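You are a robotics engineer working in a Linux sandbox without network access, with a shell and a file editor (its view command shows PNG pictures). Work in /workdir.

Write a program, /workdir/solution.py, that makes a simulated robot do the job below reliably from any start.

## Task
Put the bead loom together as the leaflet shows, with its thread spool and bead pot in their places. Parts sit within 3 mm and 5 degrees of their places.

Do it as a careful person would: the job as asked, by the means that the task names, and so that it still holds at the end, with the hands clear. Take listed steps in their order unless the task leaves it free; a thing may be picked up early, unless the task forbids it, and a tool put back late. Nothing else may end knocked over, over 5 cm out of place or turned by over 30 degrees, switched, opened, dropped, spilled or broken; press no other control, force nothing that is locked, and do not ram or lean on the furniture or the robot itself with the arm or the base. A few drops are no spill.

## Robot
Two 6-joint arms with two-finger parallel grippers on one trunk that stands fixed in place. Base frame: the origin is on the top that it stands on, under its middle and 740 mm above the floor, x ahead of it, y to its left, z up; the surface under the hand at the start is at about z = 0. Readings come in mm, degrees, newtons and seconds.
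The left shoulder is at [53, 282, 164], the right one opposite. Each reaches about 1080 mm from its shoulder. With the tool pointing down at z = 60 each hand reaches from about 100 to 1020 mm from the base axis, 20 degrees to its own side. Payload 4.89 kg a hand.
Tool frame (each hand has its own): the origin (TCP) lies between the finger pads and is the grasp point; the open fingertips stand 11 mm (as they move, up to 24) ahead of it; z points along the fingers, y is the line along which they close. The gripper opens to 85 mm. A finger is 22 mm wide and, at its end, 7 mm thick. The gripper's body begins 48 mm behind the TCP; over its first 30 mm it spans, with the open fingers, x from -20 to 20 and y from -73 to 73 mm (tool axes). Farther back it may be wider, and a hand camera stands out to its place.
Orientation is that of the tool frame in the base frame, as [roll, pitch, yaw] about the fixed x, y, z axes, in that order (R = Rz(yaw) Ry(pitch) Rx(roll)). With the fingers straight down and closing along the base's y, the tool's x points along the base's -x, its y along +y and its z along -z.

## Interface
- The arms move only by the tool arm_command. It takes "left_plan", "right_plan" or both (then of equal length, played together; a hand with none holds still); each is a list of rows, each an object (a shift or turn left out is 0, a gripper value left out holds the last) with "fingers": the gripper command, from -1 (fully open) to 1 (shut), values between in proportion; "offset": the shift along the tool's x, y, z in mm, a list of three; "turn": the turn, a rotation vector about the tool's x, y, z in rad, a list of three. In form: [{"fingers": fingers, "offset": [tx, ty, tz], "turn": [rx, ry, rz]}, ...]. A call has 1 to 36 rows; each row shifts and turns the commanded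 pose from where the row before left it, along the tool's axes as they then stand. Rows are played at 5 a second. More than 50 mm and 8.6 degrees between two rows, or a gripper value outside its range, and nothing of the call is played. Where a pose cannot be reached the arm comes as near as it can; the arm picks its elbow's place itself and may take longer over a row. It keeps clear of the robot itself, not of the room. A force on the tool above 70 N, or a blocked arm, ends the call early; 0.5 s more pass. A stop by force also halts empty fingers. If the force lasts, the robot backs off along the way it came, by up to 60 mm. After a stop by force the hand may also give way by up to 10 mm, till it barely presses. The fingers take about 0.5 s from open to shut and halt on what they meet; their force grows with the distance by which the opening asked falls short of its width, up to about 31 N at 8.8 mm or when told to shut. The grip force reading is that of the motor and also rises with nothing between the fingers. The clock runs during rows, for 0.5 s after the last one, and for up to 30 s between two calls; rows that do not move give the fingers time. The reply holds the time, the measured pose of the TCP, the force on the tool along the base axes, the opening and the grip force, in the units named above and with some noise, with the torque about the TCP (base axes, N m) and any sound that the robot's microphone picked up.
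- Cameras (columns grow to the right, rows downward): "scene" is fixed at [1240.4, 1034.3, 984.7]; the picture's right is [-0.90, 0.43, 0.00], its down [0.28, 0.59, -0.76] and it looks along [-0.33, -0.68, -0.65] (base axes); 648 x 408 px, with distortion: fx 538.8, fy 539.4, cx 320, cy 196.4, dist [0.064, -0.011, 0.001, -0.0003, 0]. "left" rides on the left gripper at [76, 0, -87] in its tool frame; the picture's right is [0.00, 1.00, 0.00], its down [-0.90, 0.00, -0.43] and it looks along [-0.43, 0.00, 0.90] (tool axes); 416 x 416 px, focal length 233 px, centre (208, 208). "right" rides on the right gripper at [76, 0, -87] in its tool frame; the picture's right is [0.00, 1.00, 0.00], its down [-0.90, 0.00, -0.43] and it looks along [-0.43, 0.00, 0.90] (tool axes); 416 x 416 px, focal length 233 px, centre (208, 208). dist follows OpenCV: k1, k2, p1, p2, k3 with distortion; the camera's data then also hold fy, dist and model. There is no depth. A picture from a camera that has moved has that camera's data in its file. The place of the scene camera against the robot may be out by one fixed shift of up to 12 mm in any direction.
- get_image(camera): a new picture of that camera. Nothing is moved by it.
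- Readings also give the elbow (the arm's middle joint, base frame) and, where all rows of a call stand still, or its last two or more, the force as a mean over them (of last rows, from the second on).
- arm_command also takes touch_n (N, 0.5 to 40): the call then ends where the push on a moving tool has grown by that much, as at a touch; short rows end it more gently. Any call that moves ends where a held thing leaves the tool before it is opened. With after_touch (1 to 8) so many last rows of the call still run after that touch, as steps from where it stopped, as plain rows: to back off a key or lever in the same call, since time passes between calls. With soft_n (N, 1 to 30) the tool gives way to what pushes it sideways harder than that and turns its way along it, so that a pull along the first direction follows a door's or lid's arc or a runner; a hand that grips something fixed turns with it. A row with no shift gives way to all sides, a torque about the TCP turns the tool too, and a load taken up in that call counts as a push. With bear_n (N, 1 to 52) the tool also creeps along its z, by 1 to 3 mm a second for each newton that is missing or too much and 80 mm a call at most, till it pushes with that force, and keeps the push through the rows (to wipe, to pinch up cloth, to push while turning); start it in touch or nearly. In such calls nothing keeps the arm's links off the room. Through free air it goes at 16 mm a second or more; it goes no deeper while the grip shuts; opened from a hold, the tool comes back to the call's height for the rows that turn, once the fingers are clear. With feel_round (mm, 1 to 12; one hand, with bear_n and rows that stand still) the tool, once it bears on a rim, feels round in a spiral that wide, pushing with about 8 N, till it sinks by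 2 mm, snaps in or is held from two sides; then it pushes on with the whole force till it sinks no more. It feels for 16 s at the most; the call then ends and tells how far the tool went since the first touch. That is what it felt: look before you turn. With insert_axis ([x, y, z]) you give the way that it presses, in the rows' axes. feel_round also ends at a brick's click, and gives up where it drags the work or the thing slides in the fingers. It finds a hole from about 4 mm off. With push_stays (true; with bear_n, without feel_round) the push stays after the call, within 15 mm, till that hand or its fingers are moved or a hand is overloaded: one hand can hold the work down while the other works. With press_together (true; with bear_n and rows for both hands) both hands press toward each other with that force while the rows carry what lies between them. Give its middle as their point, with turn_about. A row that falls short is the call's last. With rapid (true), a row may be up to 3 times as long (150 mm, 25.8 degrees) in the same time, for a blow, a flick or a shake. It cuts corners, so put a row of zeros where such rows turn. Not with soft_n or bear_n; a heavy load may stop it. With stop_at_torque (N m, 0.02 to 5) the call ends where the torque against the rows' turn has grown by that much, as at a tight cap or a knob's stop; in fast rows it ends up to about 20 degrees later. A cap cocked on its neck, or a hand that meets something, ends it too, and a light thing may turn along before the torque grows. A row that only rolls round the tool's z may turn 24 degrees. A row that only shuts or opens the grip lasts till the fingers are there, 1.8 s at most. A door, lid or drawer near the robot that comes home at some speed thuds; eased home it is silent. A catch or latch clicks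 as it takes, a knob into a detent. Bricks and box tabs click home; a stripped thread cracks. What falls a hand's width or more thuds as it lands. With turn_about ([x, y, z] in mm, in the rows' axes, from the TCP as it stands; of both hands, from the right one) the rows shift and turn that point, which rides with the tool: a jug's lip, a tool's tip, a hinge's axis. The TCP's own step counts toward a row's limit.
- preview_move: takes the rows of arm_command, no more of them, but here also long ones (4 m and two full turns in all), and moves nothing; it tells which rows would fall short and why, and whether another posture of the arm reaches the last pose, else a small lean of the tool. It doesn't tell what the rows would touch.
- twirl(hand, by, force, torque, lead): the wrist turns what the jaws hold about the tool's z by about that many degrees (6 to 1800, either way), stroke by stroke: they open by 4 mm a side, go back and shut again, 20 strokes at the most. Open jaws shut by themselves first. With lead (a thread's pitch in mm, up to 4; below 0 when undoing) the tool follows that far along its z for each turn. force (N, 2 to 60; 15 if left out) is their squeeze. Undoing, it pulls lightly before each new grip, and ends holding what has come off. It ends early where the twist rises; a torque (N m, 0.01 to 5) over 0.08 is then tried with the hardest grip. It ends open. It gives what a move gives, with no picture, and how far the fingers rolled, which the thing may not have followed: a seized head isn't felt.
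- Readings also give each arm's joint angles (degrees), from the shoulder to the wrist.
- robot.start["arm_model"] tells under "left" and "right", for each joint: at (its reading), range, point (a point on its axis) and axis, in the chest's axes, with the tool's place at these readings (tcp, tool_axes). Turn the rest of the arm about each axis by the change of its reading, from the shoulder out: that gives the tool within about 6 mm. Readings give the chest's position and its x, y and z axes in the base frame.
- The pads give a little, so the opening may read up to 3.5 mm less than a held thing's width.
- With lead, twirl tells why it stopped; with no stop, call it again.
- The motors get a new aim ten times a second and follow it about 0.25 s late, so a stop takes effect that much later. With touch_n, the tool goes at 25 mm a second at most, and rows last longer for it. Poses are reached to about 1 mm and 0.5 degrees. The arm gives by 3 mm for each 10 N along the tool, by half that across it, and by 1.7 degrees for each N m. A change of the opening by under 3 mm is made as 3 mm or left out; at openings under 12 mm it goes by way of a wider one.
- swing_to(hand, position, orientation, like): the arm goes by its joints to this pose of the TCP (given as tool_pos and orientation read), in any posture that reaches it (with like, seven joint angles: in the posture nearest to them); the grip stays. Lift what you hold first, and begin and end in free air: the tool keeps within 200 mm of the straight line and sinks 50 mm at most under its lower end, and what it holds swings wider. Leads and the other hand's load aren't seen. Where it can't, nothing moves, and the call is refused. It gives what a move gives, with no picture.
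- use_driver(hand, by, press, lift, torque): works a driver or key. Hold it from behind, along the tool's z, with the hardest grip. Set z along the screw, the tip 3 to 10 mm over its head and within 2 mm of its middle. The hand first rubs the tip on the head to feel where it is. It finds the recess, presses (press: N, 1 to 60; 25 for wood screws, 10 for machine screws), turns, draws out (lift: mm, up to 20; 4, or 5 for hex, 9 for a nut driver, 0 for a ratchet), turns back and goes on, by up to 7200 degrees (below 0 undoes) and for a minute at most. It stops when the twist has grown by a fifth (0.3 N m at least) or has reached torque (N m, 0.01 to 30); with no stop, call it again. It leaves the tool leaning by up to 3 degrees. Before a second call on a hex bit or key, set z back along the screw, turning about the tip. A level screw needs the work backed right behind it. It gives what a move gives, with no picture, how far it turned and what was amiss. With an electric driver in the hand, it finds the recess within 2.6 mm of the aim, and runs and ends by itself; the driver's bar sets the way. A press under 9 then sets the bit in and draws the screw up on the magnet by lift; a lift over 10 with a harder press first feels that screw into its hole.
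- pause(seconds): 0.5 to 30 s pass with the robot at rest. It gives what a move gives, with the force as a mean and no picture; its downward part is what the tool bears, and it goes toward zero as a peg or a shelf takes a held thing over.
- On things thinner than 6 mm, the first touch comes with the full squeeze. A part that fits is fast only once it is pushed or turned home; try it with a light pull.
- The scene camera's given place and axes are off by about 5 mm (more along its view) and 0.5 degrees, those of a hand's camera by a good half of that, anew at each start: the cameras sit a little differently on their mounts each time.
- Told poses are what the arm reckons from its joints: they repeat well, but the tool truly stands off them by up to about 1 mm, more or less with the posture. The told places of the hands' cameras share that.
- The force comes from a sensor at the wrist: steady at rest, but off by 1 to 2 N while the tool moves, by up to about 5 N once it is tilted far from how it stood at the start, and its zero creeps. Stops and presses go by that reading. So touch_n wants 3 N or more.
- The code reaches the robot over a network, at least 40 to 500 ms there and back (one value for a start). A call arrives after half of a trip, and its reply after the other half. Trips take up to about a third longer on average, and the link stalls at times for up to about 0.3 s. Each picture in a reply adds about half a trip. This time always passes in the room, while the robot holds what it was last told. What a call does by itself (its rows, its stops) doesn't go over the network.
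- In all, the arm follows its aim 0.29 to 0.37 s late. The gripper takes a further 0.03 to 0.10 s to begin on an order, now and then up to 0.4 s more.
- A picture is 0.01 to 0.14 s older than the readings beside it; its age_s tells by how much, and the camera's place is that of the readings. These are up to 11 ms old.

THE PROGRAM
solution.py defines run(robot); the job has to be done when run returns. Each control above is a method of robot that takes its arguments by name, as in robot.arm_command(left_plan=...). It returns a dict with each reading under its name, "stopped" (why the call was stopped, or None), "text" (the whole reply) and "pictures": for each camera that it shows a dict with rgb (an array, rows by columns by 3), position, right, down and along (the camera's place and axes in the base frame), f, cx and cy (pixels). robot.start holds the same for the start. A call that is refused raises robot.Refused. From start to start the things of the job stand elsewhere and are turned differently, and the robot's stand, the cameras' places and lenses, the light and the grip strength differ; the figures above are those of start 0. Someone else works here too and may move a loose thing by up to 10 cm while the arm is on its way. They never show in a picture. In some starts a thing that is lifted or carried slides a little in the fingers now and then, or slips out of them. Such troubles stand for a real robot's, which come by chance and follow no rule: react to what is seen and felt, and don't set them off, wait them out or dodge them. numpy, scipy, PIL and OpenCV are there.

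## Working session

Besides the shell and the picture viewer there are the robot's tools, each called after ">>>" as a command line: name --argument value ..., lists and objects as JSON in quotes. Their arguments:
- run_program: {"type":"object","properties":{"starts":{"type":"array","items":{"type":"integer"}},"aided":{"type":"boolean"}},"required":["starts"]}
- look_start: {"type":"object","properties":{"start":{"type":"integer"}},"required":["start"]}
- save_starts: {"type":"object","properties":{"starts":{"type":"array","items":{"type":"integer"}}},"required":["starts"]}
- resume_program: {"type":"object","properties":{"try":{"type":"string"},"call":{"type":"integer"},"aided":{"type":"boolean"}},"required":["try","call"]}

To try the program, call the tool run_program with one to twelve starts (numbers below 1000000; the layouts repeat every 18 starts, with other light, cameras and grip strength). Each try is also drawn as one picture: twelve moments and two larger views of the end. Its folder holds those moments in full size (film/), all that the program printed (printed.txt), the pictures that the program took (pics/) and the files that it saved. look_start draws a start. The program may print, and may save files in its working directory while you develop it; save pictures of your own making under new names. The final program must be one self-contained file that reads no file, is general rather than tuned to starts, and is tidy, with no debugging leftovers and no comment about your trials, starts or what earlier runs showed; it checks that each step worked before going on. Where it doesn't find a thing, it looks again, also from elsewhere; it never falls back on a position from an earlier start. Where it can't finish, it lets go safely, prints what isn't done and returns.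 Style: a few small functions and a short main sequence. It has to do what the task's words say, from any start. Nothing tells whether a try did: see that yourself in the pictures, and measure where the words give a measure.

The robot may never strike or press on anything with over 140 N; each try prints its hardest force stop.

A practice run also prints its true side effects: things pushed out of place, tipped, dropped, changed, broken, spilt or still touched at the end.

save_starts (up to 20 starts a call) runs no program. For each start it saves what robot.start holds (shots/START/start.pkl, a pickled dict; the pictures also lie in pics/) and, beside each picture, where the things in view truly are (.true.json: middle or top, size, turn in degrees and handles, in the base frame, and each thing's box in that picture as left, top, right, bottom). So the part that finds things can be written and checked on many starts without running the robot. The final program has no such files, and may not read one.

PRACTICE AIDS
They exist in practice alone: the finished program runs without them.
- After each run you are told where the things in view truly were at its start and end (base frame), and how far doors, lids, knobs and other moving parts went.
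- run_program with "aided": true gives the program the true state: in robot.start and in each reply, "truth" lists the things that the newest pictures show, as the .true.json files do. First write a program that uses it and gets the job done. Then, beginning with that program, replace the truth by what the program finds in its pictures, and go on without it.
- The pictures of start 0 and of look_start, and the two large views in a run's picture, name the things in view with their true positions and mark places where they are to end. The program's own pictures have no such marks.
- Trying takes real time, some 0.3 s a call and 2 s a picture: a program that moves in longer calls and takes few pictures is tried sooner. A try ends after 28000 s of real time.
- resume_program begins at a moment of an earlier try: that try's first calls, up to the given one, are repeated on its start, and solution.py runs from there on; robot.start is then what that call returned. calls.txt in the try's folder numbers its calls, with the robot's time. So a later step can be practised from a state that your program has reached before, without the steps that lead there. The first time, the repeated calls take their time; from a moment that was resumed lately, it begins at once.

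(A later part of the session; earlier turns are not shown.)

```bash
cd /workdir; ls; wc -l src/*; cat dev/build.sh; ls runs | tail -5
```

```text
dev
log.txt
montage.py
pics
runs
shots
solution.py
solution_all.py
src
start0
v
  186 src/a_geo.py
  126 src/b_kit.py
   70 src/c_arm.py
  489 src/d_see.py
   85 src/d_wroom.py
  228 src/e_plan.py
  100 src/e_shove.py
  111 src/f_hand.py
  267 src/g_job.py
 1662 total
#!/bin/bash
# build.sh dev|final
cd /workdir
if [ "$1" = dev ]; then cat src/*.py dev/z.py > solution.py
else cat src/*.py | grep -v -E '^\s*(note|audit)\(' > solution.py; fi
python3 -c "import ast;ast.parse(open('/workdir/solution.py').read())"; wc -l solution.py
012_start63
012_start64
012_start65
013_start66
013_start67
```

```bash
cd /workdir; cat src/a_geo.py src/b_kit.py src/c_arm.py
```

```text
"""Puts the bead loom together: side plates, then spool and bead pot, then rollers and warp bars.

Things are found by fitting their known shapes to the pictures. Every grip is chosen so that the
arm clears the room both where it takes a part and where it sets it down.
Lengths are in mm, angles in degrees, poses are 4 x 4 matrices in the robot's base frame.
"""
from contextlib import suppress
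from dataclasses import dataclass, field, replace
from functools import cached_property, lru_cache
from itertools import product
from operator import itemgetter

import cv2
import numpy as np
from scipy import ndimage, sparse
from scipy.sparse.csgraph import dijkstra
from scipy.spatial.transform import Rotation


# ---------------------------------------------------------------- poses

UP = np.array([0.0, 0.0, 1.0])


def shift(x=0.0, y=0.0, z=0.0):
    pose = np.eye(4)
    pose[:3, 3] = x, y, z
    return pose


def turn(axes, *angles):
    """A turn about the fixed axes named, in that order."""
    pose = np.eye(4)
    pose[:3, :3] = Rotation.from_euler(axes, angles, degrees=True).as_matrix()
    return pose


def inverse(pose):
    return np.linalg.inv(pose)


def carry(pose, points):
    """Points given in the frame of a pose (or of many poses), in the frame around it."""
    return points @ np.swapaxes(pose[..., :3, :3], -1, -2) + pose[..., None, :3, 3]


def unit(vectors):
    return vectors / np.maximum(np.linalg.norm(vectors, axis=-1, keepdims=True), 1e-9)


def dot(a, b):
    return (a * b).sum(-1)


def radial(angle):
    """Level unit vectors at these angles (rad)."""
    return np.stack([np.cos(angle), np.sin(angle), np.zeros_like(angle)], -1)


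def step_pose(steps):
    """The pose for each step: a shift and a rotation vector (rad), six numbers in all."""
    poses = np.tile(np.eye(4), steps.shape[:-1] + (1, 1))
    poses[..., :3, :3] = Rotation.from_rotvec(steps[..., 3:].reshape(-1, 3)).as_matrix().reshape(steps.shape[:-1] + (3, 3))
    poses[..., :3, 3] = steps[..., :3]
    return poses


def step_between(start, end):
    """The shift and rotation vector (rad) that lead from one pose to another, in the first one's axes."""
    relative = inverse(start) @ end
    return np.r_[relative[:3, 3], Rotation.from_matrix(relative[:3, :3]).as_rotvec()]


def moved(pose, by):
    """A pose shifted along the base axes."""
    return shift(*by) @ pose


def grounded(pose):
    """A pose stood upright on the table."""
    return shift(*pose[:2, 3]) @ turn("z", np.degrees(np.arctan2(pose[1, 0], pose[0, 0])))


# ---------------------------------------------------------------- shapes

BOX_CORNERS = np.array(list(product((-1, 1), repeat=3)))
DRUM_CORNERS = np.vstack([radial(np.arange(16) * np.pi / 8) + side * UP for side in (-1, 1)])


@dataclass
class Solid:
    """A box, or a cylinder about its own z, of one colour."""
    colour: str
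    pose: np.ndarray
    half: np.ndarray
    round: bool = False

    def distance(self, points):
        """How far points lie outside it; below zero inside."""
        away = np.abs((points - self.pose[:3, 3]) @ self.pose[:3, :3])
        if self.round:
            away = np.stack([np.hypot(away[:, 0], away[:, 1]), away[:, 2]], 1)
        away = away - self.half[-away.shape[1]:]
        return np.linalg.norm(np.maximum(away, 0), axis=1) + np.minimum(away.max(1), 0)

    def hit(self, eye, rays):
        """How far each ray runs to it (inf if it misses), and along which axis the face it meets lies."""
        eye, rays = (eye - self.pose[:3, 3]) @ self.pose[:3, :3], rays @ self.pose[:3, :3] + 1e-9
        middle, spread = -eye / rays, self.half / np.abs(rays)
        if self.round:
            flat = (rays[:, :2] ** 2).sum(1)
            nearest = -(rays[:, :2] @ eye[:2]) / flat
            square = nearest ** 2 - (eye[:2] @ eye[:2] - self.half[0] ** 2) / flat
            middle[:, :2] = nearest[:, None]
            spread[:, :2] = np.where(square > 0, np.sqrt(np.abs(square)), -1)[:, None]
        enter, leave = (middle - spread).max(1), (middle + spread).min(1)
        return np.where((enter < leave) & (enter > 0), enter, np.inf), (middle - spread).argmax(1)

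    def edges(self, eye, spacing):
        """Points on its edges and on its outline as seen from eye, and the edge's direction at each."""
        points, directions, lines = [], [], []
        if self.round:
            radius = self.half[0]
            count = int(np.clip(2 * np.pi * radius / spacing, 12, 60))
            rim = radial(np.linspace(0, 2 * np.pi, count, endpoint=False))
            points += [radius * rim + side * self.half * UP for side in (-1, 1)]
            directions += [np.cross(UP, rim)] * 2
            x, y, _ = (eye - self.pose[:3, 3]) @ self.pose[:3, :3]
            grazing = np.arccos(min(1, radius / np.hypot(x, y)))
            lines = [(radius * radial(np.arctan2(y, x) + side * grazing), 2) for side in (-1, 1)]
        else:
            for axis, a, b in product(range(3), (-1, 1), (-1, 1)):
                lines.append((np.roll([0, a, b], axis) * self.half, axis))
        for middle, axis in lines:
            count = int(np.clip(2 * self.half[axis] / spacing, 1, 40))
            along = np.eye(3)[axis]
            points.append(middle + np.outer((2 * np.arange(count) + 1) / count - 1, along * self.half))
            directions.append(np.tile(along, (count, 1)))
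        return carry(self.pose, np.vstack(points)), np.vstack(directions) @ self.pose[:3, :3].T

    def corners(self):
        """Points whose hull is its shape."""
        return carry(self.pose, (DRUM_CORNERS if self.round else BOX_CORNERS) * self.half)

    def balls(self):
        """Balls that fill it: their centres, with the radius as a fourth column."""
        radius = self.half.min()
        ticks = [np.linspace(-free, free, int(np.ceil(free / radius - 0.1)) + 1) for free in self.half - radius]
        centres = carry(self.pose, np.stack(np.meshgrid(*ticks), -1).reshape(-1, 3))
        return np.c_[centres, np.full(len(centres), radius)]

    def at(self, pose, grown=0.0):
        return Solid(self.colour, pose @ self.pose, self.half + grown, self.round)


def box(colour, xs, ys, zs):
    ends = np.sort(np.array([xs, ys, zs], float), axis=1)
    return Solid(colour, shift(*ends.mean(1)), np.diff(ends)[:, 0] / 2)


def drum(colour, diameter, zs, x=0.0):
    return Solid(colour, shift(x, 0, np.mean(zs)), np.array([diameter, diameter, np.ptp(zs)]) / 2, True)


def slab(colour, xs, start, end, thickness):
    """A box that slants from one point to another, each given by its y and z."""
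    (y0, z0), (y1, z1) = start, end
    pose = shift(np.mean(xs), (y0 + y1) / 2, (z0 + z1) / 2) @ turn("x", np.degrees(np.arctan2(z1 - z0, y1 - y0)))
    return Solid(colour, pose, np.array([np.ptp(xs), np.hypot(y1 - y0, z1 - z0), thickness]) / 2)


def corners_of(solids):
    return np.vstack([solid.corners() for solid in solids])


def bounding_box(solids):
    points = corners_of(solids)
    return box("", *np.stack([points.min(0), points.max(0)], 1))


def cast(solids, eye, points):
    """For the line of sight through each point: how far it runs, the solid it meets and which face."""
    rays = unit(points - eye)
    runs, faces = np.array([solid.hit(eye, rays) for solid in solids]).transpose(1, 0, 2)
    first, each = runs.argmin(0), np.arange(len(rays))
    return runs[first, each], np.where(np.isfinite(runs.min(0)), first, -1), faces[first, each]


# ---------------------------------------------------------------- the kit

BASE_TOP, SLOT_X, SLOT_Y, SLOT_FLOOR = 20.0, 112.0, 42.0, 8.0
PEG_X, PEG_TOP, WELL_X, WELL_FLOOR = -36.0, 52.0, 36.0, 12.0
RACK_X, RACK_FLOOR = (-69, -23, 23, 69), 5.0
LOW_NOTCH, HIGH_NOTCH = (-14.0, 44.0), (16.5, 71.5)      # middle and floor, from a plate's foot


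def rod(body, diameter, axle, cap, cap_diameter):
    ends = [solid for side in (-1, 1) for solid in (drum("brass", axle, (side * 34.6, side * 50)),
                                                    drum(cap, cap_diameter, (side * 50, side * 58.4)))]
    return [drum(body, diameter, (-34.6, 34.6))] + ends


def comb(*teeth):
    return [box("teal", (left, right), (-6, 6), (0, top)) for left, right, top in teeth]


SHAPES = {
    "base": [box("wood", (-155, 155), (-64, 64), (0, BASE_TOP)), drum("brass", 5, (BASE_TOP, PEG_TOP), PEG_X),
             drum("well", 41.7, (BASE_TOP - 1, BASE_TOP + 0.01), WELL_X)]
            + [box("slot", (x - 30.4, x + 30.4), (y - 6.4, y + 6.4), (BASE_TOP - 1, BASE_TOP + 0.01))
               for x in (-SLOT_X, SLOT_X) for y in (-SLOT_Y, SLOT_Y)],
    "plate": comb((-30, -18.7, 55), (-18.7, -9.2, 44), (-9.2, 4, 55), (4, 12.8, 82), (12.8, 20.4, 71.5), (20.4, 30, 82)),
    "roller": rod("wood", 22, 8, "red", 23),
    "bar": rod("steel", 12, 6, "brass", 10),
    "spool": [drum("purple", 31.5, (3, 35)), drum("white", 32, (0, 3)), drum("white", 32, (35, 38))],
    "pot": [drum("orange", 40, (27, 35)), drum("glass", 38, (0, 27))],
    "stand": [box("walnut", (-92, 92), (-42, 42), (0, 15))],
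    "rest": [box("walnut", (-94, 94), (-50, 50), (0, 5))]
            + [box("walnut", (x - 9, x + 9), (y - 4, y + 4), (5, 24)) for x in RACK_X for y in (-42, 42)],
    "leaflet": [slab("card", (-210, 210), (-96.5, 0), (55, 265), 3), box("card", (-210, 210), (-96.5, 96.5), (0, 3))]
               + [slab("unknown", (x - 2, x + 2), (70, -9), (-10, 160), 40) for x in (-126, 126)],
}
BOUNDS = {kind: bounding_box(solids) for kind, solids in SHAPES.items()}
RODS = ("roller", "bar")
STOCK = {"base": 1, "leaflet": 2, "rest": 1, "stand": 1, "plate": 4, "spool": 1, "pot": 1, "roller": 2, "bar": 2}


@dataclass(eq=False)
class Thing:
    kind: str
    pose: np.ndarray
    parts: list = field(default_factory=list)      # things that are sought together with it, posed in its frame

    def solids(self):
        solids = SHAPES[self.kind] + [solid for part in self.parts for solid in part.solids()]
        return [solid.at(self.pose) for solid in solids]

    @property
    def middle(self):
        return (self.pose @ BOUNDS[self.kind].pose)[:3, 3]


def mismatch(kind, pose, other):
    """How many mm and degrees lie between two poses of a thing, leaving aside turns that don't show."""
    away = np.linalg.norm(Thing(kind, pose).middle - Thing(kind, other).middle)
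    cosines = np.diag(pose[:3, :3].T @ other[:3, :3])
    cosine = {"pot": cosines[2], "plate": (cosines.sum() - 1) / 2, "base": cosines[0], "leaflet": cosines[0],
              "rest": abs(cosines[0]), "stand": abs(cosines[0])}.get(kind, abs(cosines[2]))
    return away, np.degrees(np.arccos(np.clip(cosine, -1, 1)))


def resting(kind, *attitudes):
    """Poses of a thing that lies on the table, turned in these ways."""
    return np.array([shift(0, 0, -corners_of(Thing(kind, pose).solids())[:, 2].min()) @ pose for pose in attitudes])


ATTITUDES = {kind: np.eye(4)[None] for kind in SHAPES} | {
    "plate": resting("plate", np.eye(4), turn("x", 90), turn("x", -90), turn("y", 90), turn("y", -90)),
    "roller": resting("roller", turn("x", 90)), "bar": resting("bar", turn("x", 90)),
    "spool": resting("spool", np.eye(4), turn("x", 90)),
    "pot": resting("pot", np.eye(4), turn("x", 90), turn("x", 180))}


def slot_pose(end, side):
    """A plate's place in the base's frame: tall side towards the middle."""
    return shift(end * SLOT_X, side * SLOT_Y, SLOT_FLOOR) @ turn("z", 90 + 90 * end)


def notch_pose(end, notch, axle):
    """A rod's place in the base's frame: across the two plates at one end."""
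    return shift(end * (SLOT_X - notch[0]), 0, SLOT_FLOOR + notch[1] + axle / 2) @ turn("x", 90)


PLACES = {      # in the leaflet's order
    "plate": [slot_pose(end, side) for end in (-1, 1) for side in (-1, 1)],
    "spool": [shift(PEG_X, 0, BASE_TOP)],
    "pot": [shift(WELL_X, 0, WELL_FLOOR)],
    "roller": [notch_pose(end, LOW_NOTCH, 8) for end in (-1, 1)],
    "bar": [notch_pose(end, HIGH_NOTCH, 6) for end in (-1, 1)],
}
RACK = [shift(x, 0, RACK_FLOOR) @ turn("z", angle) for angle in (90, -90) for x in RACK_X]
SEATS = {"base": PLACES, "stand": {"plate": RACK}}


def seats_in(holder, kind):
    return [holder.pose @ place for place in SEATS.get(holder.kind, {}).get(kind, [])]


def sits_at(part, seat):
    """Whether a part is in a seat. One that has not dropped in lies at least 7 mm off."""
    away, turned = mismatch(part.kind, part.pose, seat)
    return away < 4.5 and turned < 6


def seat_of(part, things):
    """The thing that a part sits in and its seat there, or None twice."""
    seats = ((holder, seat) for holder in things for seat in seats_in(holder, part.kind))
    return next(((holder, seat) for holder, seat in seats if sits_at(part, seat)), (None, None))


def distances(points, things, far):
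    """How far points lie from the table and from these things; what is farther than far is not told apart."""
    flat = points.reshape(-1, 3)
    found = flat[:, 2].copy()
    for thing in things:
        bounds = BOUNDS[thing.kind].at(thing.pose)
        across = bounds.pose[:3, 1]
        near = np.flatnonzero(np.abs(flat @ across - bounds.pose[:3, 3] @ across) < bounds.half[1] + far)
        near = near[bounds.distance(flat[near]) < np.minimum(found[near], far)]
        for solid in thing.solids() if len(near) else ():
            found[near] = np.minimum(found[near], solid.distance(flat[near]))
    return found.reshape(points.shape[:-1])


# ---------------------------------------------------------------- the arms

SIDES = {"left": np.array([1.0, -1.0, 1.0]), "right": np.ones(3)}     # the left arm mirrors the right
SHOULDER = np.array([60.0, -420.0, 164.0])
UPPER_ARM, FOREARM, SIDE_STEP, WRIST, HAND = 425.0, 392.0, 134.0, 100.0, 242.0
JOINT_LOW = np.array([-165, -90, 14, -60, 15, -168])
JOINT_HIGH = np.array([165, 107, 158, 267, 165, 168])
DOWN = turn("y", 180)


def joints_for(side, tools, leeway=0.0):
    """The six joint angles for each tool pose, elbow up; NaN where a pose is out of reach."""
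    x, z, place = (tools[..., :3, column] * SIDES[side] for column in (0, 2, 3))
    centre = place - SHOULDER - HAND * z
    with np.errstate(invalid="ignore"):
        swing = (np.arctan2(centre[..., 1], centre[..., 0])
                 - np.arcsin(SIDE_STEP / np.hypot(centre[..., 0], centre[..., 1])))
        along, across = radial(swing), radial(swing + np.pi / 2)
        link = unit(np.cross(z, across))
        out, high = dot(centre - WRIST * link, along), (centre - WRIST * link)[..., 2]
        elbow = np.arccos((out ** 2 + high ** 2 - UPPER_ARM ** 2 - FOREARM ** 2) / (2 * UPPER_ARM * FOREARM))
        lift = np.arctan2(out, high) - np.arctan2(FOREARM * np.sin(elbow), UPPER_ARM + FOREARM * np.cos(elbow))
        bend = lift + elbow + np.arctan2(link[..., 2], dot(link, along))
        roll = np.arctan2(dot(np.cross(x, link), z), -dot(link, x))
        joints = np.degrees(np.stack([swing, lift, elbow, bend, np.arccos(dot(z, across)), roll], -1))
    allowed = ((joints >= JOINT_LOW - leeway) & (joints <= JOINT_HIGH + leeway)).all(-1, keepdims=True)
    return np.where(allowed, joints, np.nan)


def arm_at(side, joints):
    """The tool poses for these joint angles, and the corners of the arm from shoulder to gripper."""
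    swing, lift, elbow, bend, lean, roll = np.moveaxis(np.radians(joints), -1, 0)[..., None]
    along, across = radial(swing[..., 0]), radial(swing[..., 0] + np.pi / 2)
    upper = UPPER_ARM * (np.sin(lift) * along + np.cos(lift) * UP)
    lower = upper + FOREARM * (np.sin(lift + elbow) * along + np.cos(lift + elbow) * UP)
    link = np.cos(bend - lift - elbow) * along + np.sin(bend - lift - elbow) * UP
    z = np.cos(lean) * across - np.sin(lean) * np.cross(link, across)
    x = -np.cos(roll) * link - np.sin(roll) * np.cross(z, link)
    wrist = lower + SIDE_STEP * across
    centre = wrist + WRIST * link
    corners = np.stack([138 * across, upper + 138 * across, upper, lower - 15 * across, wrist + 10 * across,
                        wrist - 20 * link, centre, centre - 20 * z, centre + 110 * z], -2)
    x, z, place = x * SIDES[side], z * SIDES[side], (centre + HAND * z + SHOULDER) * SIDES[side]
    tools = np.tile(np.eye(4), x.shape[:-1] + (1, 1))
    tools[..., :3, :] = np.stack([x, np.cross(z, x), z, place], -1)
    return tools, (corners + SHOULDER) * SIDES[side]


def tip_ahead(gap):
    """How far the fingertips stand ahead of the TCP at this opening."""
    return np.sqrt(57.5 ** 2 - (gap / 2 - 5.7) ** 2) - 33.0


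def finger_solids(gap):
    """Pads and links of both fingers in the tool's frame."""
    y, z = gap / 2, tip_ahead(gap)
    crank = (np.interp(gap, (0, 45, 85), (55, 63, 64)), np.interp(gap, (0, 45, 85), (-62, -73, -85)))
    finger = [box("unknown", (-11, 11), (y, y + 7), (z - 38, z)),
              box("unknown", (-7, 7), (y + 7, y + 13), (z - 38, z - 6)),
              slab("unknown", (-13.5, 13.5), (y + 3, z - 42), (y + 31, z - 53), 12),
              slab("unknown", (-19, 19), (11, -80), (y + 9, z - 40), 12),
              slab("unknown", (-17.5, 17.5), (y + 23, z - 48), (crank[0] + 3, crank[1] - 3), 12)]
    return finger + [solid.at(turn("z", 180)) for solid in finger]


PALM = [box("unknown", (-15, 15), (-22, 22), (-70, -48)), box("unknown", (-20, 20), (-43, 43), (-102, -66)),
        drum("unknown", 76, (-160, -102))]
CAMERA_HOUSINGS = [box("unknown", (62, 94), (-22, 22), (-115, -81)), box("unknown", (-57, -30), (-18, 18), (-120, -81))]
```

```bash
cd /workdir; cat src/d_see.py
```

```text
# ---------------------------------------------------------------- pictures

COLOURS = {      # red, green and blue, then how far hue and brightness may stray (as logarithms)
    "table": ((160, 160, 160), 0.035, 0.75), "card": ((172, 164, 155), 0.035, 0.9),
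    "white": ((215, 207, 199), 0.08, 0.3), "steel": ((110, 110, 110), 0.06, 0.9),
    "wood": ((186, 144, 99), 0.1, 0.45), "well": ((167, 129, 90), 0.1, 0.5),
    "slot": ((104, 77, 51), 0.14, 0.55), "walnut": ((88, 64, 47), 0.13, 0.65),
    "teal": ((34, 92, 92), 0.45, 0.9), "red": ((145, 53, 50), 0.4, 0.8),
    "brass": ((150, 124, 68), 0.27, 0.9), "orange": ((222, 126, 64), 0.28, 0.55),
    "purple": ((70, 42, 90), 0.4, 0.8), "glass": ((98, 60, 47), 0.24, 0.6),
    "floor": ((140, 113, 91), 0.11, 0.9), "unknown": ((160, 160, 160), 1e-3, 1e-3)}
OPPONENT = np.array([[1, -1, 0], [0.5, 0.5, -1], [0.12, 0.12, 0.12]], np.float32)
GAMMA = 2.2


def hues_of(rgb):
    """Two numbers that shade leaves unchanged, and the brightness."""
    return np.log(np.float32(rgb) + 8) @ np.float32([[1, 0, 1 / 3], [-1, 1, 1 / 3], [0, -1, 1 / 3]])


COLOUR_INDEX = {name: index for index, name in enumerate(COLOURS)}
COLOUR_HUES = hues_of([rgb for rgb, _, _ in COLOURS.values()])
COLOUR_SPANS = np.float32([(hue, hue, brightness) for _, hue, brightness in COLOURS.values()])


def likeness(hues, index):
    """From 0 to 1: how well the hues fit the colour, or the colours, with this index."""
    off = (hues - COLOUR_HUES[index]) / COLOUR_SPANS[index]
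    return 1 / (1 + np.einsum("...i,...i", off, off) ** 2)


def commonest_grey(views):
    """The colour that most of the pale parts of these views have, which is the table's."""
    rgb = np.vstack([cv2.resize(view.rgb, (80, 80), interpolation=cv2.INTER_AREA).reshape(-1, 3) for view in views])
    rgb = rgb[(rgb.min(1) > 70) & (rgb.max(1) < 252)]
    hues = hues_of(rgb)[:, :2]
    alike = np.abs(hues[::50, None] - hues).max(2) < 0.015
    return np.median(rgb[alike[alike.sum(1).argmax()]], axis=0)


class Camera:
    """What has been learnt about a hand's camera: how it sits on its mount and how it renders the table."""

    def __init__(self):
        self.mount, self.grey = np.eye(4), None


class View:
    """A picture, with the place that it was taken from and the parts of the gripper that it shows."""

    def __init__(self, picture, camera, gripper):
        self.camera, self.gripper = camera, gripper
        self.given = shift(*picture["position"])
        axes = np.stack([picture["right"], picture["down"], picture["along"]], 1)
        self.given[:3, :3] = Rotation.from_matrix(axes).as_matrix()
        self.nudge = np.eye(4)
        self.lens = np.array([[picture["f"], 0, picture["cx"] - 0.5], [0, picture["f"], picture["cy"] - 0.5], [0, 0, 1]])
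        self.rgb = picture["rgb"]
        self.size = np.array(self.rgb.shape[1::-1])

    @cached_property
    def hues(self):
        rgb = self.rgb * (160 / self.camera.grey)
        rgb = np.where(self.rgb.min(2, keepdims=True) > 242, rgb.mean(2, keepdims=True), rgb)      # glare has no hue
        return hues_of(cv2.GaussianBlur(rgb, (0, 0), 0.7))

    @cached_property
    def bare(self):
        """From 0 to 1: how much each pixel looks like the table, which is grey and even."""
        brightness = self.hues[..., 2]
        variance = cv2.blur(brightness ** 2, (5, 5)) - cv2.blur(brightness, (5, 5)) ** 2
        return self.likeness("table") / (1 + (variance / 0.07 ** 2) ** 2) * (self.rgb.max(2) < 248)

    @cached_property
    def tones(self):
        """The picture in linear light, where blur shifts no edge; a fourth layer sets card off from the table."""
        return np.dstack([np.float32(self.rgb / self.camera.grey) ** GAMMA @ OPPONENT.T, 0.3 * np.float32(self.likeness("card"))])

    @property
    def pose(self):
        return self.given @ self.camera.mount @ self.nudge

    @property
    def eye(self):
        return self.pose[:3, 3]

    def project(self, points):
        local = carry(inverse(self.pose), points)
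        return (local @ self.lens[:2].T / np.maximum(local[..., 2:], 1e-3)).clip(-3e3, 3e3)

    def shows(self, pixels, margin=2):
        return ((pixels > margin) & (pixels < self.size - 1 - margin)).all(-1)

    def ground(self):
        """Where each pixel's line of sight meets the table's plane."""
        pixels = np.stack(np.meshgrid(*map(np.arange, self.size), [1]), -1)[:, :, 0]
        rays = np.float32(pixels) @ np.float32(self.pose[:3, :3] @ inverse(self.lens)).T
        return self.eye - rays * self.eye[2] / np.minimum(rays[..., 2:], -1e-3)

    def likeness(self, colour):
        return likeness(self.hues, COLOUR_INDEX[colour])

    def unexplained(self, things):
        """Which pixels show neither the gripper nor one of these things."""
        expected = np.full(self.size[::-1], COLOUR_INDEX["unknown"], np.uint8)
        covered = np.zeros_like(expected)
        solids = [solid for thing in things for solid in thing.solids()]
        for solid in sorted(solids, key=lambda solid: solid.corners()[:, 2].max()) + self.gripper:
            corners = solid.corners()
            if carry(inverse(self.pose), corners)[:, 2].min() > 5:
                outline = cv2.convexHull(np.int32(self.project(corners).round()))
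                image, value = (covered, 1) if solid.colour in ("card", "unknown") else (expected, COLOUR_INDEX[solid.colour])
                cv2.fillConvexPoly(image, outline, value)
                cv2.polylines(image, [outline], True, value, 3)
        return (likeness(self.hues, expected) < 0.3) & (covered == 0)


def sample(image, pixels):
    pixels = np.float32(pixels)
    return cv2.remap(image, pixels[..., 0], pixels[..., 1], cv2.INTER_CUBIC, borderMode=cv2.BORDER_REPLICATE)


# ---------------------------------------------------------------- fitting shapes by their edges

def leeway(shifts, turns, frame=np.eye(4)):
    """How far a pose may be off, along and about a frame's axes: a matrix that turns six unit errors into a step."""
    return np.kron(np.eye(2), frame[:3, :3]) * np.r_[shifts, np.radians(turns)]


ON_TABLE = leeway((8, 8, 0), (0, 0, 5))
ARM_ERROR = leeway((0.5, 0.5, 0.5), (0.1, 0.1, 0.1))
MOUNT_ERROR = leeway((3, 3, 3), (0.3, 0.3, 0.3))


def in_seat(kind):
    """The leeway of a part that seems to be in a seat, where only a rod can be slanted."""
    return leeway((4, 4, 2), (4, 4, 4) if kind in RODS else (0, 0, 4))


def propped_up(kind):
    """The leeway of a part that lies on something. The pot's slant hardly shows, as its jar is clear."""
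    return leeway((8, 8, 4), (0, 0, 5) if kind == "pot" else (4, 4, 5))


def nudged(kind, poses, steps):
    """Poses of a thing after steps along and about the base axes, taken at its middle."""
    middles = poses @ BOUNDS[kind].pose[:, 3]
    motions = step_pose(steps)
    motions[..., :3, 3] += middles[..., :3] - (motions[..., :3, :3] @ middles[..., :3, None])[..., 0]
    return motions @ poses


@dataclass
class Edges:
    """Points on a thing's edges that a view should show, and what should lie on their two sides."""
    points: np.ndarray       # in the thing's frame
    directions: np.ndarray
    contrast: np.ndarray     # the expected change of tone across the edge; zero where only the shading changes

    @property
    def trust(self):
        return np.where(self.contrast.any(1), 1, 0.4)


def in_line(thing, other, eye):
    """Whether two things may overlap as seen from eye."""
    towards = np.array([each.middle - eye for each in (thing, other)])
    radii = np.array([np.linalg.norm(BOUNDS[each.kind].half) for each in (thing, other)])
    spans = np.arcsin(np.minimum(radii / np.linalg.norm(towards, axis=1), 1))
    return dot(*unit(towards)) > np.cos(spans.sum())


def visible_edges(thing, view, things):
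    own, eye, focus = [solid for solid in thing.solids() if solid.colour != "glass"], view.eye, view.lens[0, 0]
    others = [other for other in things if other is not thing and in_line(thing, other, eye)]
    solids = own + [solid for other in others for solid in other.solids()] + view.gripper
    spacing = 3 * np.linalg.norm(thing.middle - eye) / focus
    points, directions = map(np.vstack, zip(*[solid.edges(eye, spacing) for solid in own if solid.colour != "unknown"]))
    keep = view.shows(view.project(points), 6) & (np.linalg.norm(np.cross(directions, unit(points - eye)), axis=1) > 0.25)
    if keep.any():
        keep[keep] = cast(solids, eye, points[keep])[0] > np.linalg.norm(points[keep] - eye, axis=1) - 0.4
    if not keep.any():
        return None
    points, directions = points[keep], directions[keep]
    across = unit(np.cross(points - eye, directions)) * np.linalg.norm(points - eye, axis=1, keepdims=True) / focus
    beside = points + np.array([-2.2, -0.6, 0.6, 2.2])[:, None, None] * across
    _, met, faces = (found.reshape(4, -1) for found in cast(solids, eye, beside.reshape(-1, 3)))
    colours = [solid.colour for solid in solids] + ["table"]
    names = np.array(colours)[met]
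    tones = np.array([np.r_[OPPONENT @ COLOURS[name][0], 60 * (name == "card")] for name in colours])[met]
    clean = (names[0] == names[1]) & (names[2] == names[3]) & (names != "unknown").all(0)
    crease = (faces[0] == faces[1]) & (faces[1] != faces[2]) & (faces[2] == faces[3])
    keep = clean & ((names[1] != names[2]) | crease)
    contrast = tones[2] - tones[1]
    contrast[np.linalg.norm(contrast, axis=1) < 25] = 0
    if keep.any():
        return Edges(carry(inverse(thing.pose), points[keep]), directions[keep] @ thing.pose[:3, :3], contrast[keep])


def match_edges(edges, pose, view, reach):
    """Looks across each edge for its step in the picture.

    Gives the points, the way across in pixels per mm, how far off the step lies in pixels, and its weight.
    """
    points, directions = carry(pose, edges.points), edges.directions @ pose[:3, :3].T
    pixels = view.project(points)
    slopes = np.stack([view.project(points + 0.1 * axis) - pixels for axis in np.eye(3)], -1) / 0.1
    along = unit(np.einsum("nij,nj->ni", slopes, directions))
    normal = along[:, ::-1] * [-1, 1]
    offsets = np.arange(-reach - 1, reach + 1.01, 0.5)
    lines = pixels[:, None] + offsets[:, None] * normal[:, None]
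    profile = sum(sample(view.tones, lines + side * along[:, None]) for side in (-1, 0, 1)) / 3
    gain = 160 / GAMMA / np.clip(profile[..., 2].mean(1) / 0.36, 0.03, None) ** (1 - 1 / GAMMA)
    change, offsets = (profile[:, 2:] - profile[:, :-2]) * gain[:, None, None], offsets[1:-1]
    known = edges.contrast.any(1)
    strength = np.where(known[:, None], dot(change, unit(edges.contrast)[:, None]), np.linalg.norm(change[..., :3], axis=2))
    before, here, after = strength[:, :-2], strength[:, 1:-1], strength[:, 2:]
    peaks = np.where((here >= before) & (here > after), np.maximum(here, 0), 0)
    best = np.arange(len(points)), (peaks * np.exp(-0.7 * (offsets[1:-1] / reach) ** 2)).argmax(1)
    bulge = np.maximum(2 * here[best] - before[best] - after[best], 1e-6)
    off = offsets[1:-1][best[1]] + np.clip(0.25 * (after[best] - before[best]) / bulge, -0.25, 0.25)
    weight = np.clip((peaks[best] - 2) / 8, 0, 1) * edges.trust * view.shows(pixels)
    return points, np.einsum("nij,ni->nj", slopes, normal), off, weight


def motion_terms(points, pull, frame):
    """How a small step of a frame, in its own axes, moves points along pull."""
    axes = frame[:3, :3]
    return np.hstack([pull @ axes, np.cross(points - frame[:3, 3], pull) @ axes])


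def fit(leeways, views, things, calibrate=False):
    """Moves things, each within its leeway, till their edges lie on those in the views.

    Tells for each what share of its edges was found. With calibrate, the cameras' mounts are corrected too.
    """
    cameras = {view.camera: MOUNT_ERROR for view in views if calibrate}
    free = {**leeways, **{view: ARM_ERROR for view in views}, **cameras}
    columns = {key: slice(6 * index, 6 * index + 6) for index, key in enumerate(free)}
    total = np.zeros(6 * len(free))
    for view in views:
        view.nudge = np.eye(4)
    widest = max([5] + [BOUNDS[thing.kind].half.max() / 15 for thing in leeways])
    for stage, reach in enumerate(np.geomspace(widest, 2.5, 6).tolist() + [2.5] * 2):
        if stage in (0, 4):
            edges = {(thing, view): visible_edges(thing, view, things) for thing in leeways for view in views}
        normal, right = np.eye(len(total)), -total
        tally = {thing: np.array([0.0, 4.0]) for thing in leeways}
        for (thing, view), seen in edges.items():
            if seen is None:
                continue
            points, pull, off, weight = match_edges(seen, thing.pose, view, reach)
            tally[thing] += weight @ (np.abs(off) < 1.3), seen.trust.sum()
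            terms = np.zeros((len(points), len(total)))
            terms[:, columns[thing]] = motion_terms(points, pull, shift(*thing.middle)) @ free[thing]
            for key in (view, view.camera) if calibrate else (view,):
                terms[:, columns[key]] = -motion_terms(points, pull, view.pose) @ free[key]
            weight = weight / (1 + (off / (0.3 * reach)) ** 2)
            normal += terms.T * weight @ terms
            right += terms.T * weight @ off
        change = np.linalg.solve(normal, right)
        total += change
        for thing in leeways:
            thing.pose = nudged(thing.kind, thing.pose, free[thing] @ change[columns[thing]])
        for view in views:
            view.nudge = view.nudge @ step_pose(ARM_ERROR @ change[columns[view]])
        for camera in cameras:
            camera.mount = camera.mount @ step_pose(MOUNT_ERROR @ change[columns[camera]])
    return {thing: found / expected for thing, (found, expected) in tally.items()}


# ---------------------------------------------------------------- the table

CELL = 5.0
CELLS = np.stack(np.meshgrid(np.arange(140, 1200, CELL), np.arange(-900, 900, CELL), [0.0], indexing="ij"), -1)[:, :, 0]
TABLE_WIDTH = 1210.0
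KIT_BEYOND = 380.0       # the kit lies on the far part of the table


def colour_map(colours, views, things):
    """For each cell of the table's plane, the share of views that show one of the colours there; NaN if none shows it."""
    votes, counts = np.zeros((2,) + CELLS.shape[:2])
    for view in views:
        pixels = view.project(CELLS)
        x, y = np.int32(pixels.round().clip(0, view.size - 1)).transpose(2, 0, 1)
        shown = view.shows(pixels) & view.unexplained(things)[y, x]
        votes += shown & (np.max([view.likeness(colour) for colour in colours], 0)[y, x] > 0.4)
        counts += shown
    return votes / np.where(counts > 0, counts, np.nan)


def table_top(views):
    """Which cells lie on the table: the palest stretch of its width, out to where that ends."""
    paleness = np.nan_to_num(colour_map(["table", "card"], views, []) - 0.5)
    sums = ndimage.uniform_filter1d(paleness, int(TABLE_WIDTH / CELL), axis=1, mode="constant").cumsum(0)
    far, middle, _ = CELLS.reshape(-1, 3)[sums.argmax()]
    return (CELLS[..., 0] <= far + CELL) & (np.abs(CELLS[..., 1] - middle) < TABLE_WIDTH / 2)


def ground_clearance(things):
    """How far each cell lies from the nearest of these things, as seen from above."""
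    cells = CELLS.reshape(-1, 3)
    away = [BOUNDS[thing.kind].at(thing.pose).distance(cells + thing.middle * UP) for thing in things]
    return np.min(away + [np.full(len(cells), np.inf)], 0).reshape(CELLS.shape[:2])


def open_ground(views, things, top):
    """Which cells hold nothing but these things: on the table, or beside it over the floor."""
    plain = np.where(top, ~(colour_map(["table"], views, things) < 0.4), colour_map(["floor"], views, things) > 0.4)
    clearance = ground_clearance(things)
    blots = ndimage.label(ndimage.binary_opening(~plain & (clearance > 15), np.ones((7, 7))))[0]
    return ~np.isin(blots, blots[(blots > 0) & (clearance > 50)])      # blots that hug known things are their shadows


def look_up(cells, points):
    """What a map of the cells holds at these points."""
    index = np.int32(((points[..., :2] - CELLS[0, 0, :2]) / CELL).round().clip(0, np.array(cells.shape) - 1))
    return cells[index[..., 0], index[..., 1]]


# ---------------------------------------------------------------- finding things

HALO = 5.0
FOUND, LIKELY, CERTAIN = 0.6, 0.75, 0.9      # merits of a fit, which count the edges found and the colours met


def speckles(solids):
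    """Points scattered over a shape, small pieces getting more than their share; their normals and colours."""
    chance = np.random.default_rng(0)
    shares = np.sqrt([(solid.colour != "unknown") * solid.half @ np.roll(solid.half, 1) for solid in solids])
    found = []
    for solid, count in zip(solids, np.int32(260 * shares / shares.sum())):
        points = carry(solid.pose, chance.uniform(-1, 1, (count, 3)) * solid.half)
        depths = solid.distance(points)
        normals = unit(np.stack([solid.distance(points + 1e-3 * axis) - depths for axis in np.eye(3)], 1))
        points -= depths[:, None] * normals
        bare = np.all([other.distance(points) > (-1 if other is solid else 0.005) for other in solids], 0)
        found.append(np.c_[points, normals, np.full(count, COLOUR_INDEX[solid.colour])][bare])
    found = np.vstack(found)
    return found[:, :3], found[:, 3:6], np.int32(found[:, 6])


class Search:
    """Looks for a thing in views, by the colours that the other things don't explain and then by its edges."""

    def __init__(self, model, views, others, area=None):
        self.model, self.kind, self.views, self.others = model, model.kind, views, others
        self.chance = np.random.default_rng(len(others))
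        self.size = BOUNDS[self.kind].half.max()
        self.scale = max(1, self.size / 50)
        self.points, self.normals, colours = speckles(replace(model, pose=np.eye(4)).solids())
        colours, self.layers = np.unique(colours, return_inverse=True)
        self.open, self.votes = [view.unexplained(others) for view in views], []
        for view in views:
            hits = np.stack([likeness(view.hues, index) for index in colours])
            self.votes.append(hits * (area is None or look_up(area, view.ground())) - self.scale * view.bare)

    def scores(self, poses):
        """High where the thing's own colours lie on it and not beside it, below zero where it would cover bare table."""
        points = np.vstack([self.points, self.points + HALO * self.normals])
        points = np.float32(np.c_[points, np.ones(len(points))].T)
        total, weights = 0, 0.1 * len(self.points)
        for view, is_open, votes in zip(self.views, self.open, self.votes):
            local = inverse(view.pose) @ poses
            x, y, depth = (np.float32(view.lens @ local[:, :3]) @ points).reshape(len(poses), 3, 2, -1).transpose(1, 2, 0, 3)
            x, y = (np.int32((value / np.maximum(depth, 1)).clip(0, limit - 1) + 0.5) for value, limit in zip((x, y), view.size))
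            shown = (x > 0) & (x < view.size[0] - 1) & (y > 0) & (y < view.size[1] - 1) & (depth > 1) & is_open[y, x]
            towards = unit(np.einsum("nij,ni->nj", local[:, :3, :3], -(local @ BOUNDS[self.kind].pose[:, 3])[:, :3]))
            weight = np.maximum(np.float32(towards) @ np.float32(self.normals.T), 0) * shown.all(0)
            on, beside = votes[self.layers, y, x]
            total, weights = total + dot(weight, on - 0.5 * np.maximum(beside, 0)), weights + weight.sum(1)
        return total / weights

    def guesses(self, count, propped):
        """Poses that put some point of the thing on some pixel of its colour: on the table, or propped up."""
        poses, grounds = [np.zeros((0, 4, 4))], [view.ground() for view in self.views]
        for layer in set(self.layers):
            spots = [ground[is_open & (votes[layer] > 0.5)] for ground, is_open, votes in zip(grounds, self.open, self.votes)]
            sights = np.vstack([np.c_[each, view.eye - each] for each, view in zip(spots, self.views)])
            share = int(count * np.mean(self.layers == layer)) if len(sights) else 0
            spots, rays = np.hsplit(self.chance.choice(sights, share), 2)
            batch = step_pose(np.outer(self.chance.uniform(0, 2 * np.pi, share), np.r_[0, 0, 0, UP]))
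            batch = batch @ self.chance.choice(ATTITUDES[self.kind], share)
            if propped:
                tilts = self.chance.normal(size=(share, 2)) * self.chance.choice([0, 0.1, 0.5], (share, 1)) * (self.kind != "pot")
                heights = self.chance.choice([5, 5, 10, 20, 20, 35, 55, 80], share)
                batch = nudged(self.kind, batch, np.c_[np.outer(heights, UP), tilts, np.zeros(share)])
            points = carry(batch, self.chance.choice(self.points[self.layers == layer], share)[:, None])[:, 0]
            batch[:, :3, 3] += spots + rays * points[:, 2:] / rays[:, 2:] - points
            poses.append(batch)
        return np.vstack(poses)

    def climb(self, poses, spread):
        """The best poses that random steps find near these, best first and without repeats."""
        for scale in np.geomspace(1.5, 0.15, 10):
            steps = scale * self.chance.normal(size=(len(poses), 28, 6)) * (self.chance.random((len(poses), 28, 6)) < 0.6)
            steps[:, 0] = 0
            trials = nudged(self.kind, poses[:, None], steps @ spread.T)
            scores = self.scores(trials.reshape(-1, 4, 4)).reshape(trials.shape[:2])
            poses, scores = trials[np.arange(len(poses)), scores.argmax(1)], scores.max(1)
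        distinct = []
        for pose in poses[np.argsort(-scores)][:(scores > 0.5 * scores.max()).sum()]:
            if all(max(mismatch(self.kind, pose, other)) > max(12, self.size / 5) for other in distinct):
                distinct.append(pose)
        return distinct

    def fitted(self, pose, spread):
        """The merit of fitting the thing's edges from this pose, and the pose that comes of it."""
        trial = replace(self.model, pose=pose)
        share = fit({trial: spread}, self.views, self.others)[trial]
        note("    fit", self.kind, trial.middle, round(share, 2), self.scores(trial.pose[None]))
        return share + 0.5 * self.scores(trial.pose[None])[0], trial.pose

    def judged(self, pose, spread):
        """The same, with more merit for a pose in a free seat and less for one that sinks into other things."""
        merit, pose = self.fitted(pose, spread)
        sunk = np.mean(distances(carry(pose, self.points - 2 * self.normals), self.others, 0) < -0.5)
        seated = sunk < 0.5 and seat_of(Thing(self.kind, pose), self.others)[0]
        return merit + (0.1 if seated else -sunk * (4 if self.kind in RODS else 0.8)), pose

    def best_fit(self, poses, spread):
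        """The best of the fits from these poses; a second try along the thing's length frees one that caught short."""
        if not len(poses):
            return 0, None
        best = max((self.judged(pose, spread) for pose in poses), key=itemgetter(0))
        along = np.eye(3)[BOUNDS[self.kind].half.argmax()] * self.size / 6
        slide = spread @ np.linalg.pinv(spread) @ np.r_[best[1][:3, :3] @ along, 0, 0, 0]
        retries = [self.judged(moved(best[1], sign * slide[:3]), spread) for sign in (-1, 1) if best[0] < CERTAIN]
        return max([best] + retries, key=itemgetter(0))

    def best_guess(self, area, propped):
        """The best fit that random guesses in the area lead to. Things whose ends look alike are tried both ways round."""
        batches = [self.guesses(8000, propped) for _ in range(round(self.scale))]
        batches = [poses[look_up(area, poses @ BOUNDS[self.kind].pose[:, 3])] for poses in batches]
        seeds = [pose for poses in batches if len(poses) for pose in poses[np.argsort(-self.scores(poses))[:24]]]
        spread = propped_up(self.kind) if propped else ON_TABLE
        poses = self.climb(np.array(seeds), spread * np.repeat([self.scale, 2], 3))[:5] if seeds else []
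        poses += [pose @ turn("z", 180) for pose in poses if self.kind in ("base", "stand", "leaflet", "plate")]
        return self.best_fit(poses, spread)


def locate(model, views, others, spread):
    """The merit and pose of the best fit near where a thing is expected."""
    search = Search(model, views, others)
    merit, pose = search.judged(model.pose, spread)
    if merit < CERTAIN:
        nearby = search.climb(np.tile(model.pose, (6, 1, 1)), spread)[:2]
        merit, pose = better_of(model.kind, (merit, pose), search.best_fit([model.pose] + nearby, spread))
    if SHAPES[model.kind][0].round:
        pose = pose @ step_pose(-step_between(model.pose, pose) * np.r_[0, 0, 0, UP])
    note("  locate", model.kind, round(merit, 2), pose)
    return merit, pose


def find(model, views, others, top, best=(0, None)):
    """The merit and pose of the best fit anywhere on the kit's part of the table, given the best one so far."""
    kind, area = model.kind, top & (CELLS[..., 0] > KIT_BEYOND)
    search = Search(model, views, others, top if kind == "leaflet" else area)
    seats = [seat for other in others for seat in seats_in(other, kind) if search.scores(seat[None]) > 0.1]
    best = better_of(kind, best, search.best_fit(seats, in_seat(kind)))
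    for propped in (False, True) if kind in PLACES else (False,):
        if best[0] < CERTAIN:
            best = better_of(kind, best, search.best_guess(area, propped))
    note("  find", model.kind, round(best[0], 2), best[1])
    return best


def better_of(kind, first, second):
    """Of two fits the first, which is the likelier one, unless the second is clearly better and truly another."""
    if first[0] < FOUND:
        return max(first, second, key=itemgetter(0))
    if second[0] < first[0] + 0.05:
        return first
    away, turned = mismatch(kind, first[1], second[1])
    return second if away > 3 or turned > 10 else first


def locate_held(part, tool, view, others):
    """The pose of a part in the fingers, which may have sunk in them."""
    search, spread = Search(part, [view], others), leeway((0, 1.2, 0), (0.4, 0.8, 0.4), tool)
    merit, pose = search.fitted(part.pose, spread)
    best = max(merit, FOUND - 0.1) + 0.04, pose if merit > FOUND else part.pose
    for drop in range(3, 20, 2):
        merit, pose = search.fitted(moved(part.pose, -drop * UP), spread)
        best = max(best, (merit - 0.003 * drop, pose), key=itemgetter(0))
    note("  held", part.kind, round(best[0], 2), round(part.pose[2, 3] - best[1][2, 3], 1))
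    return best[1]
```

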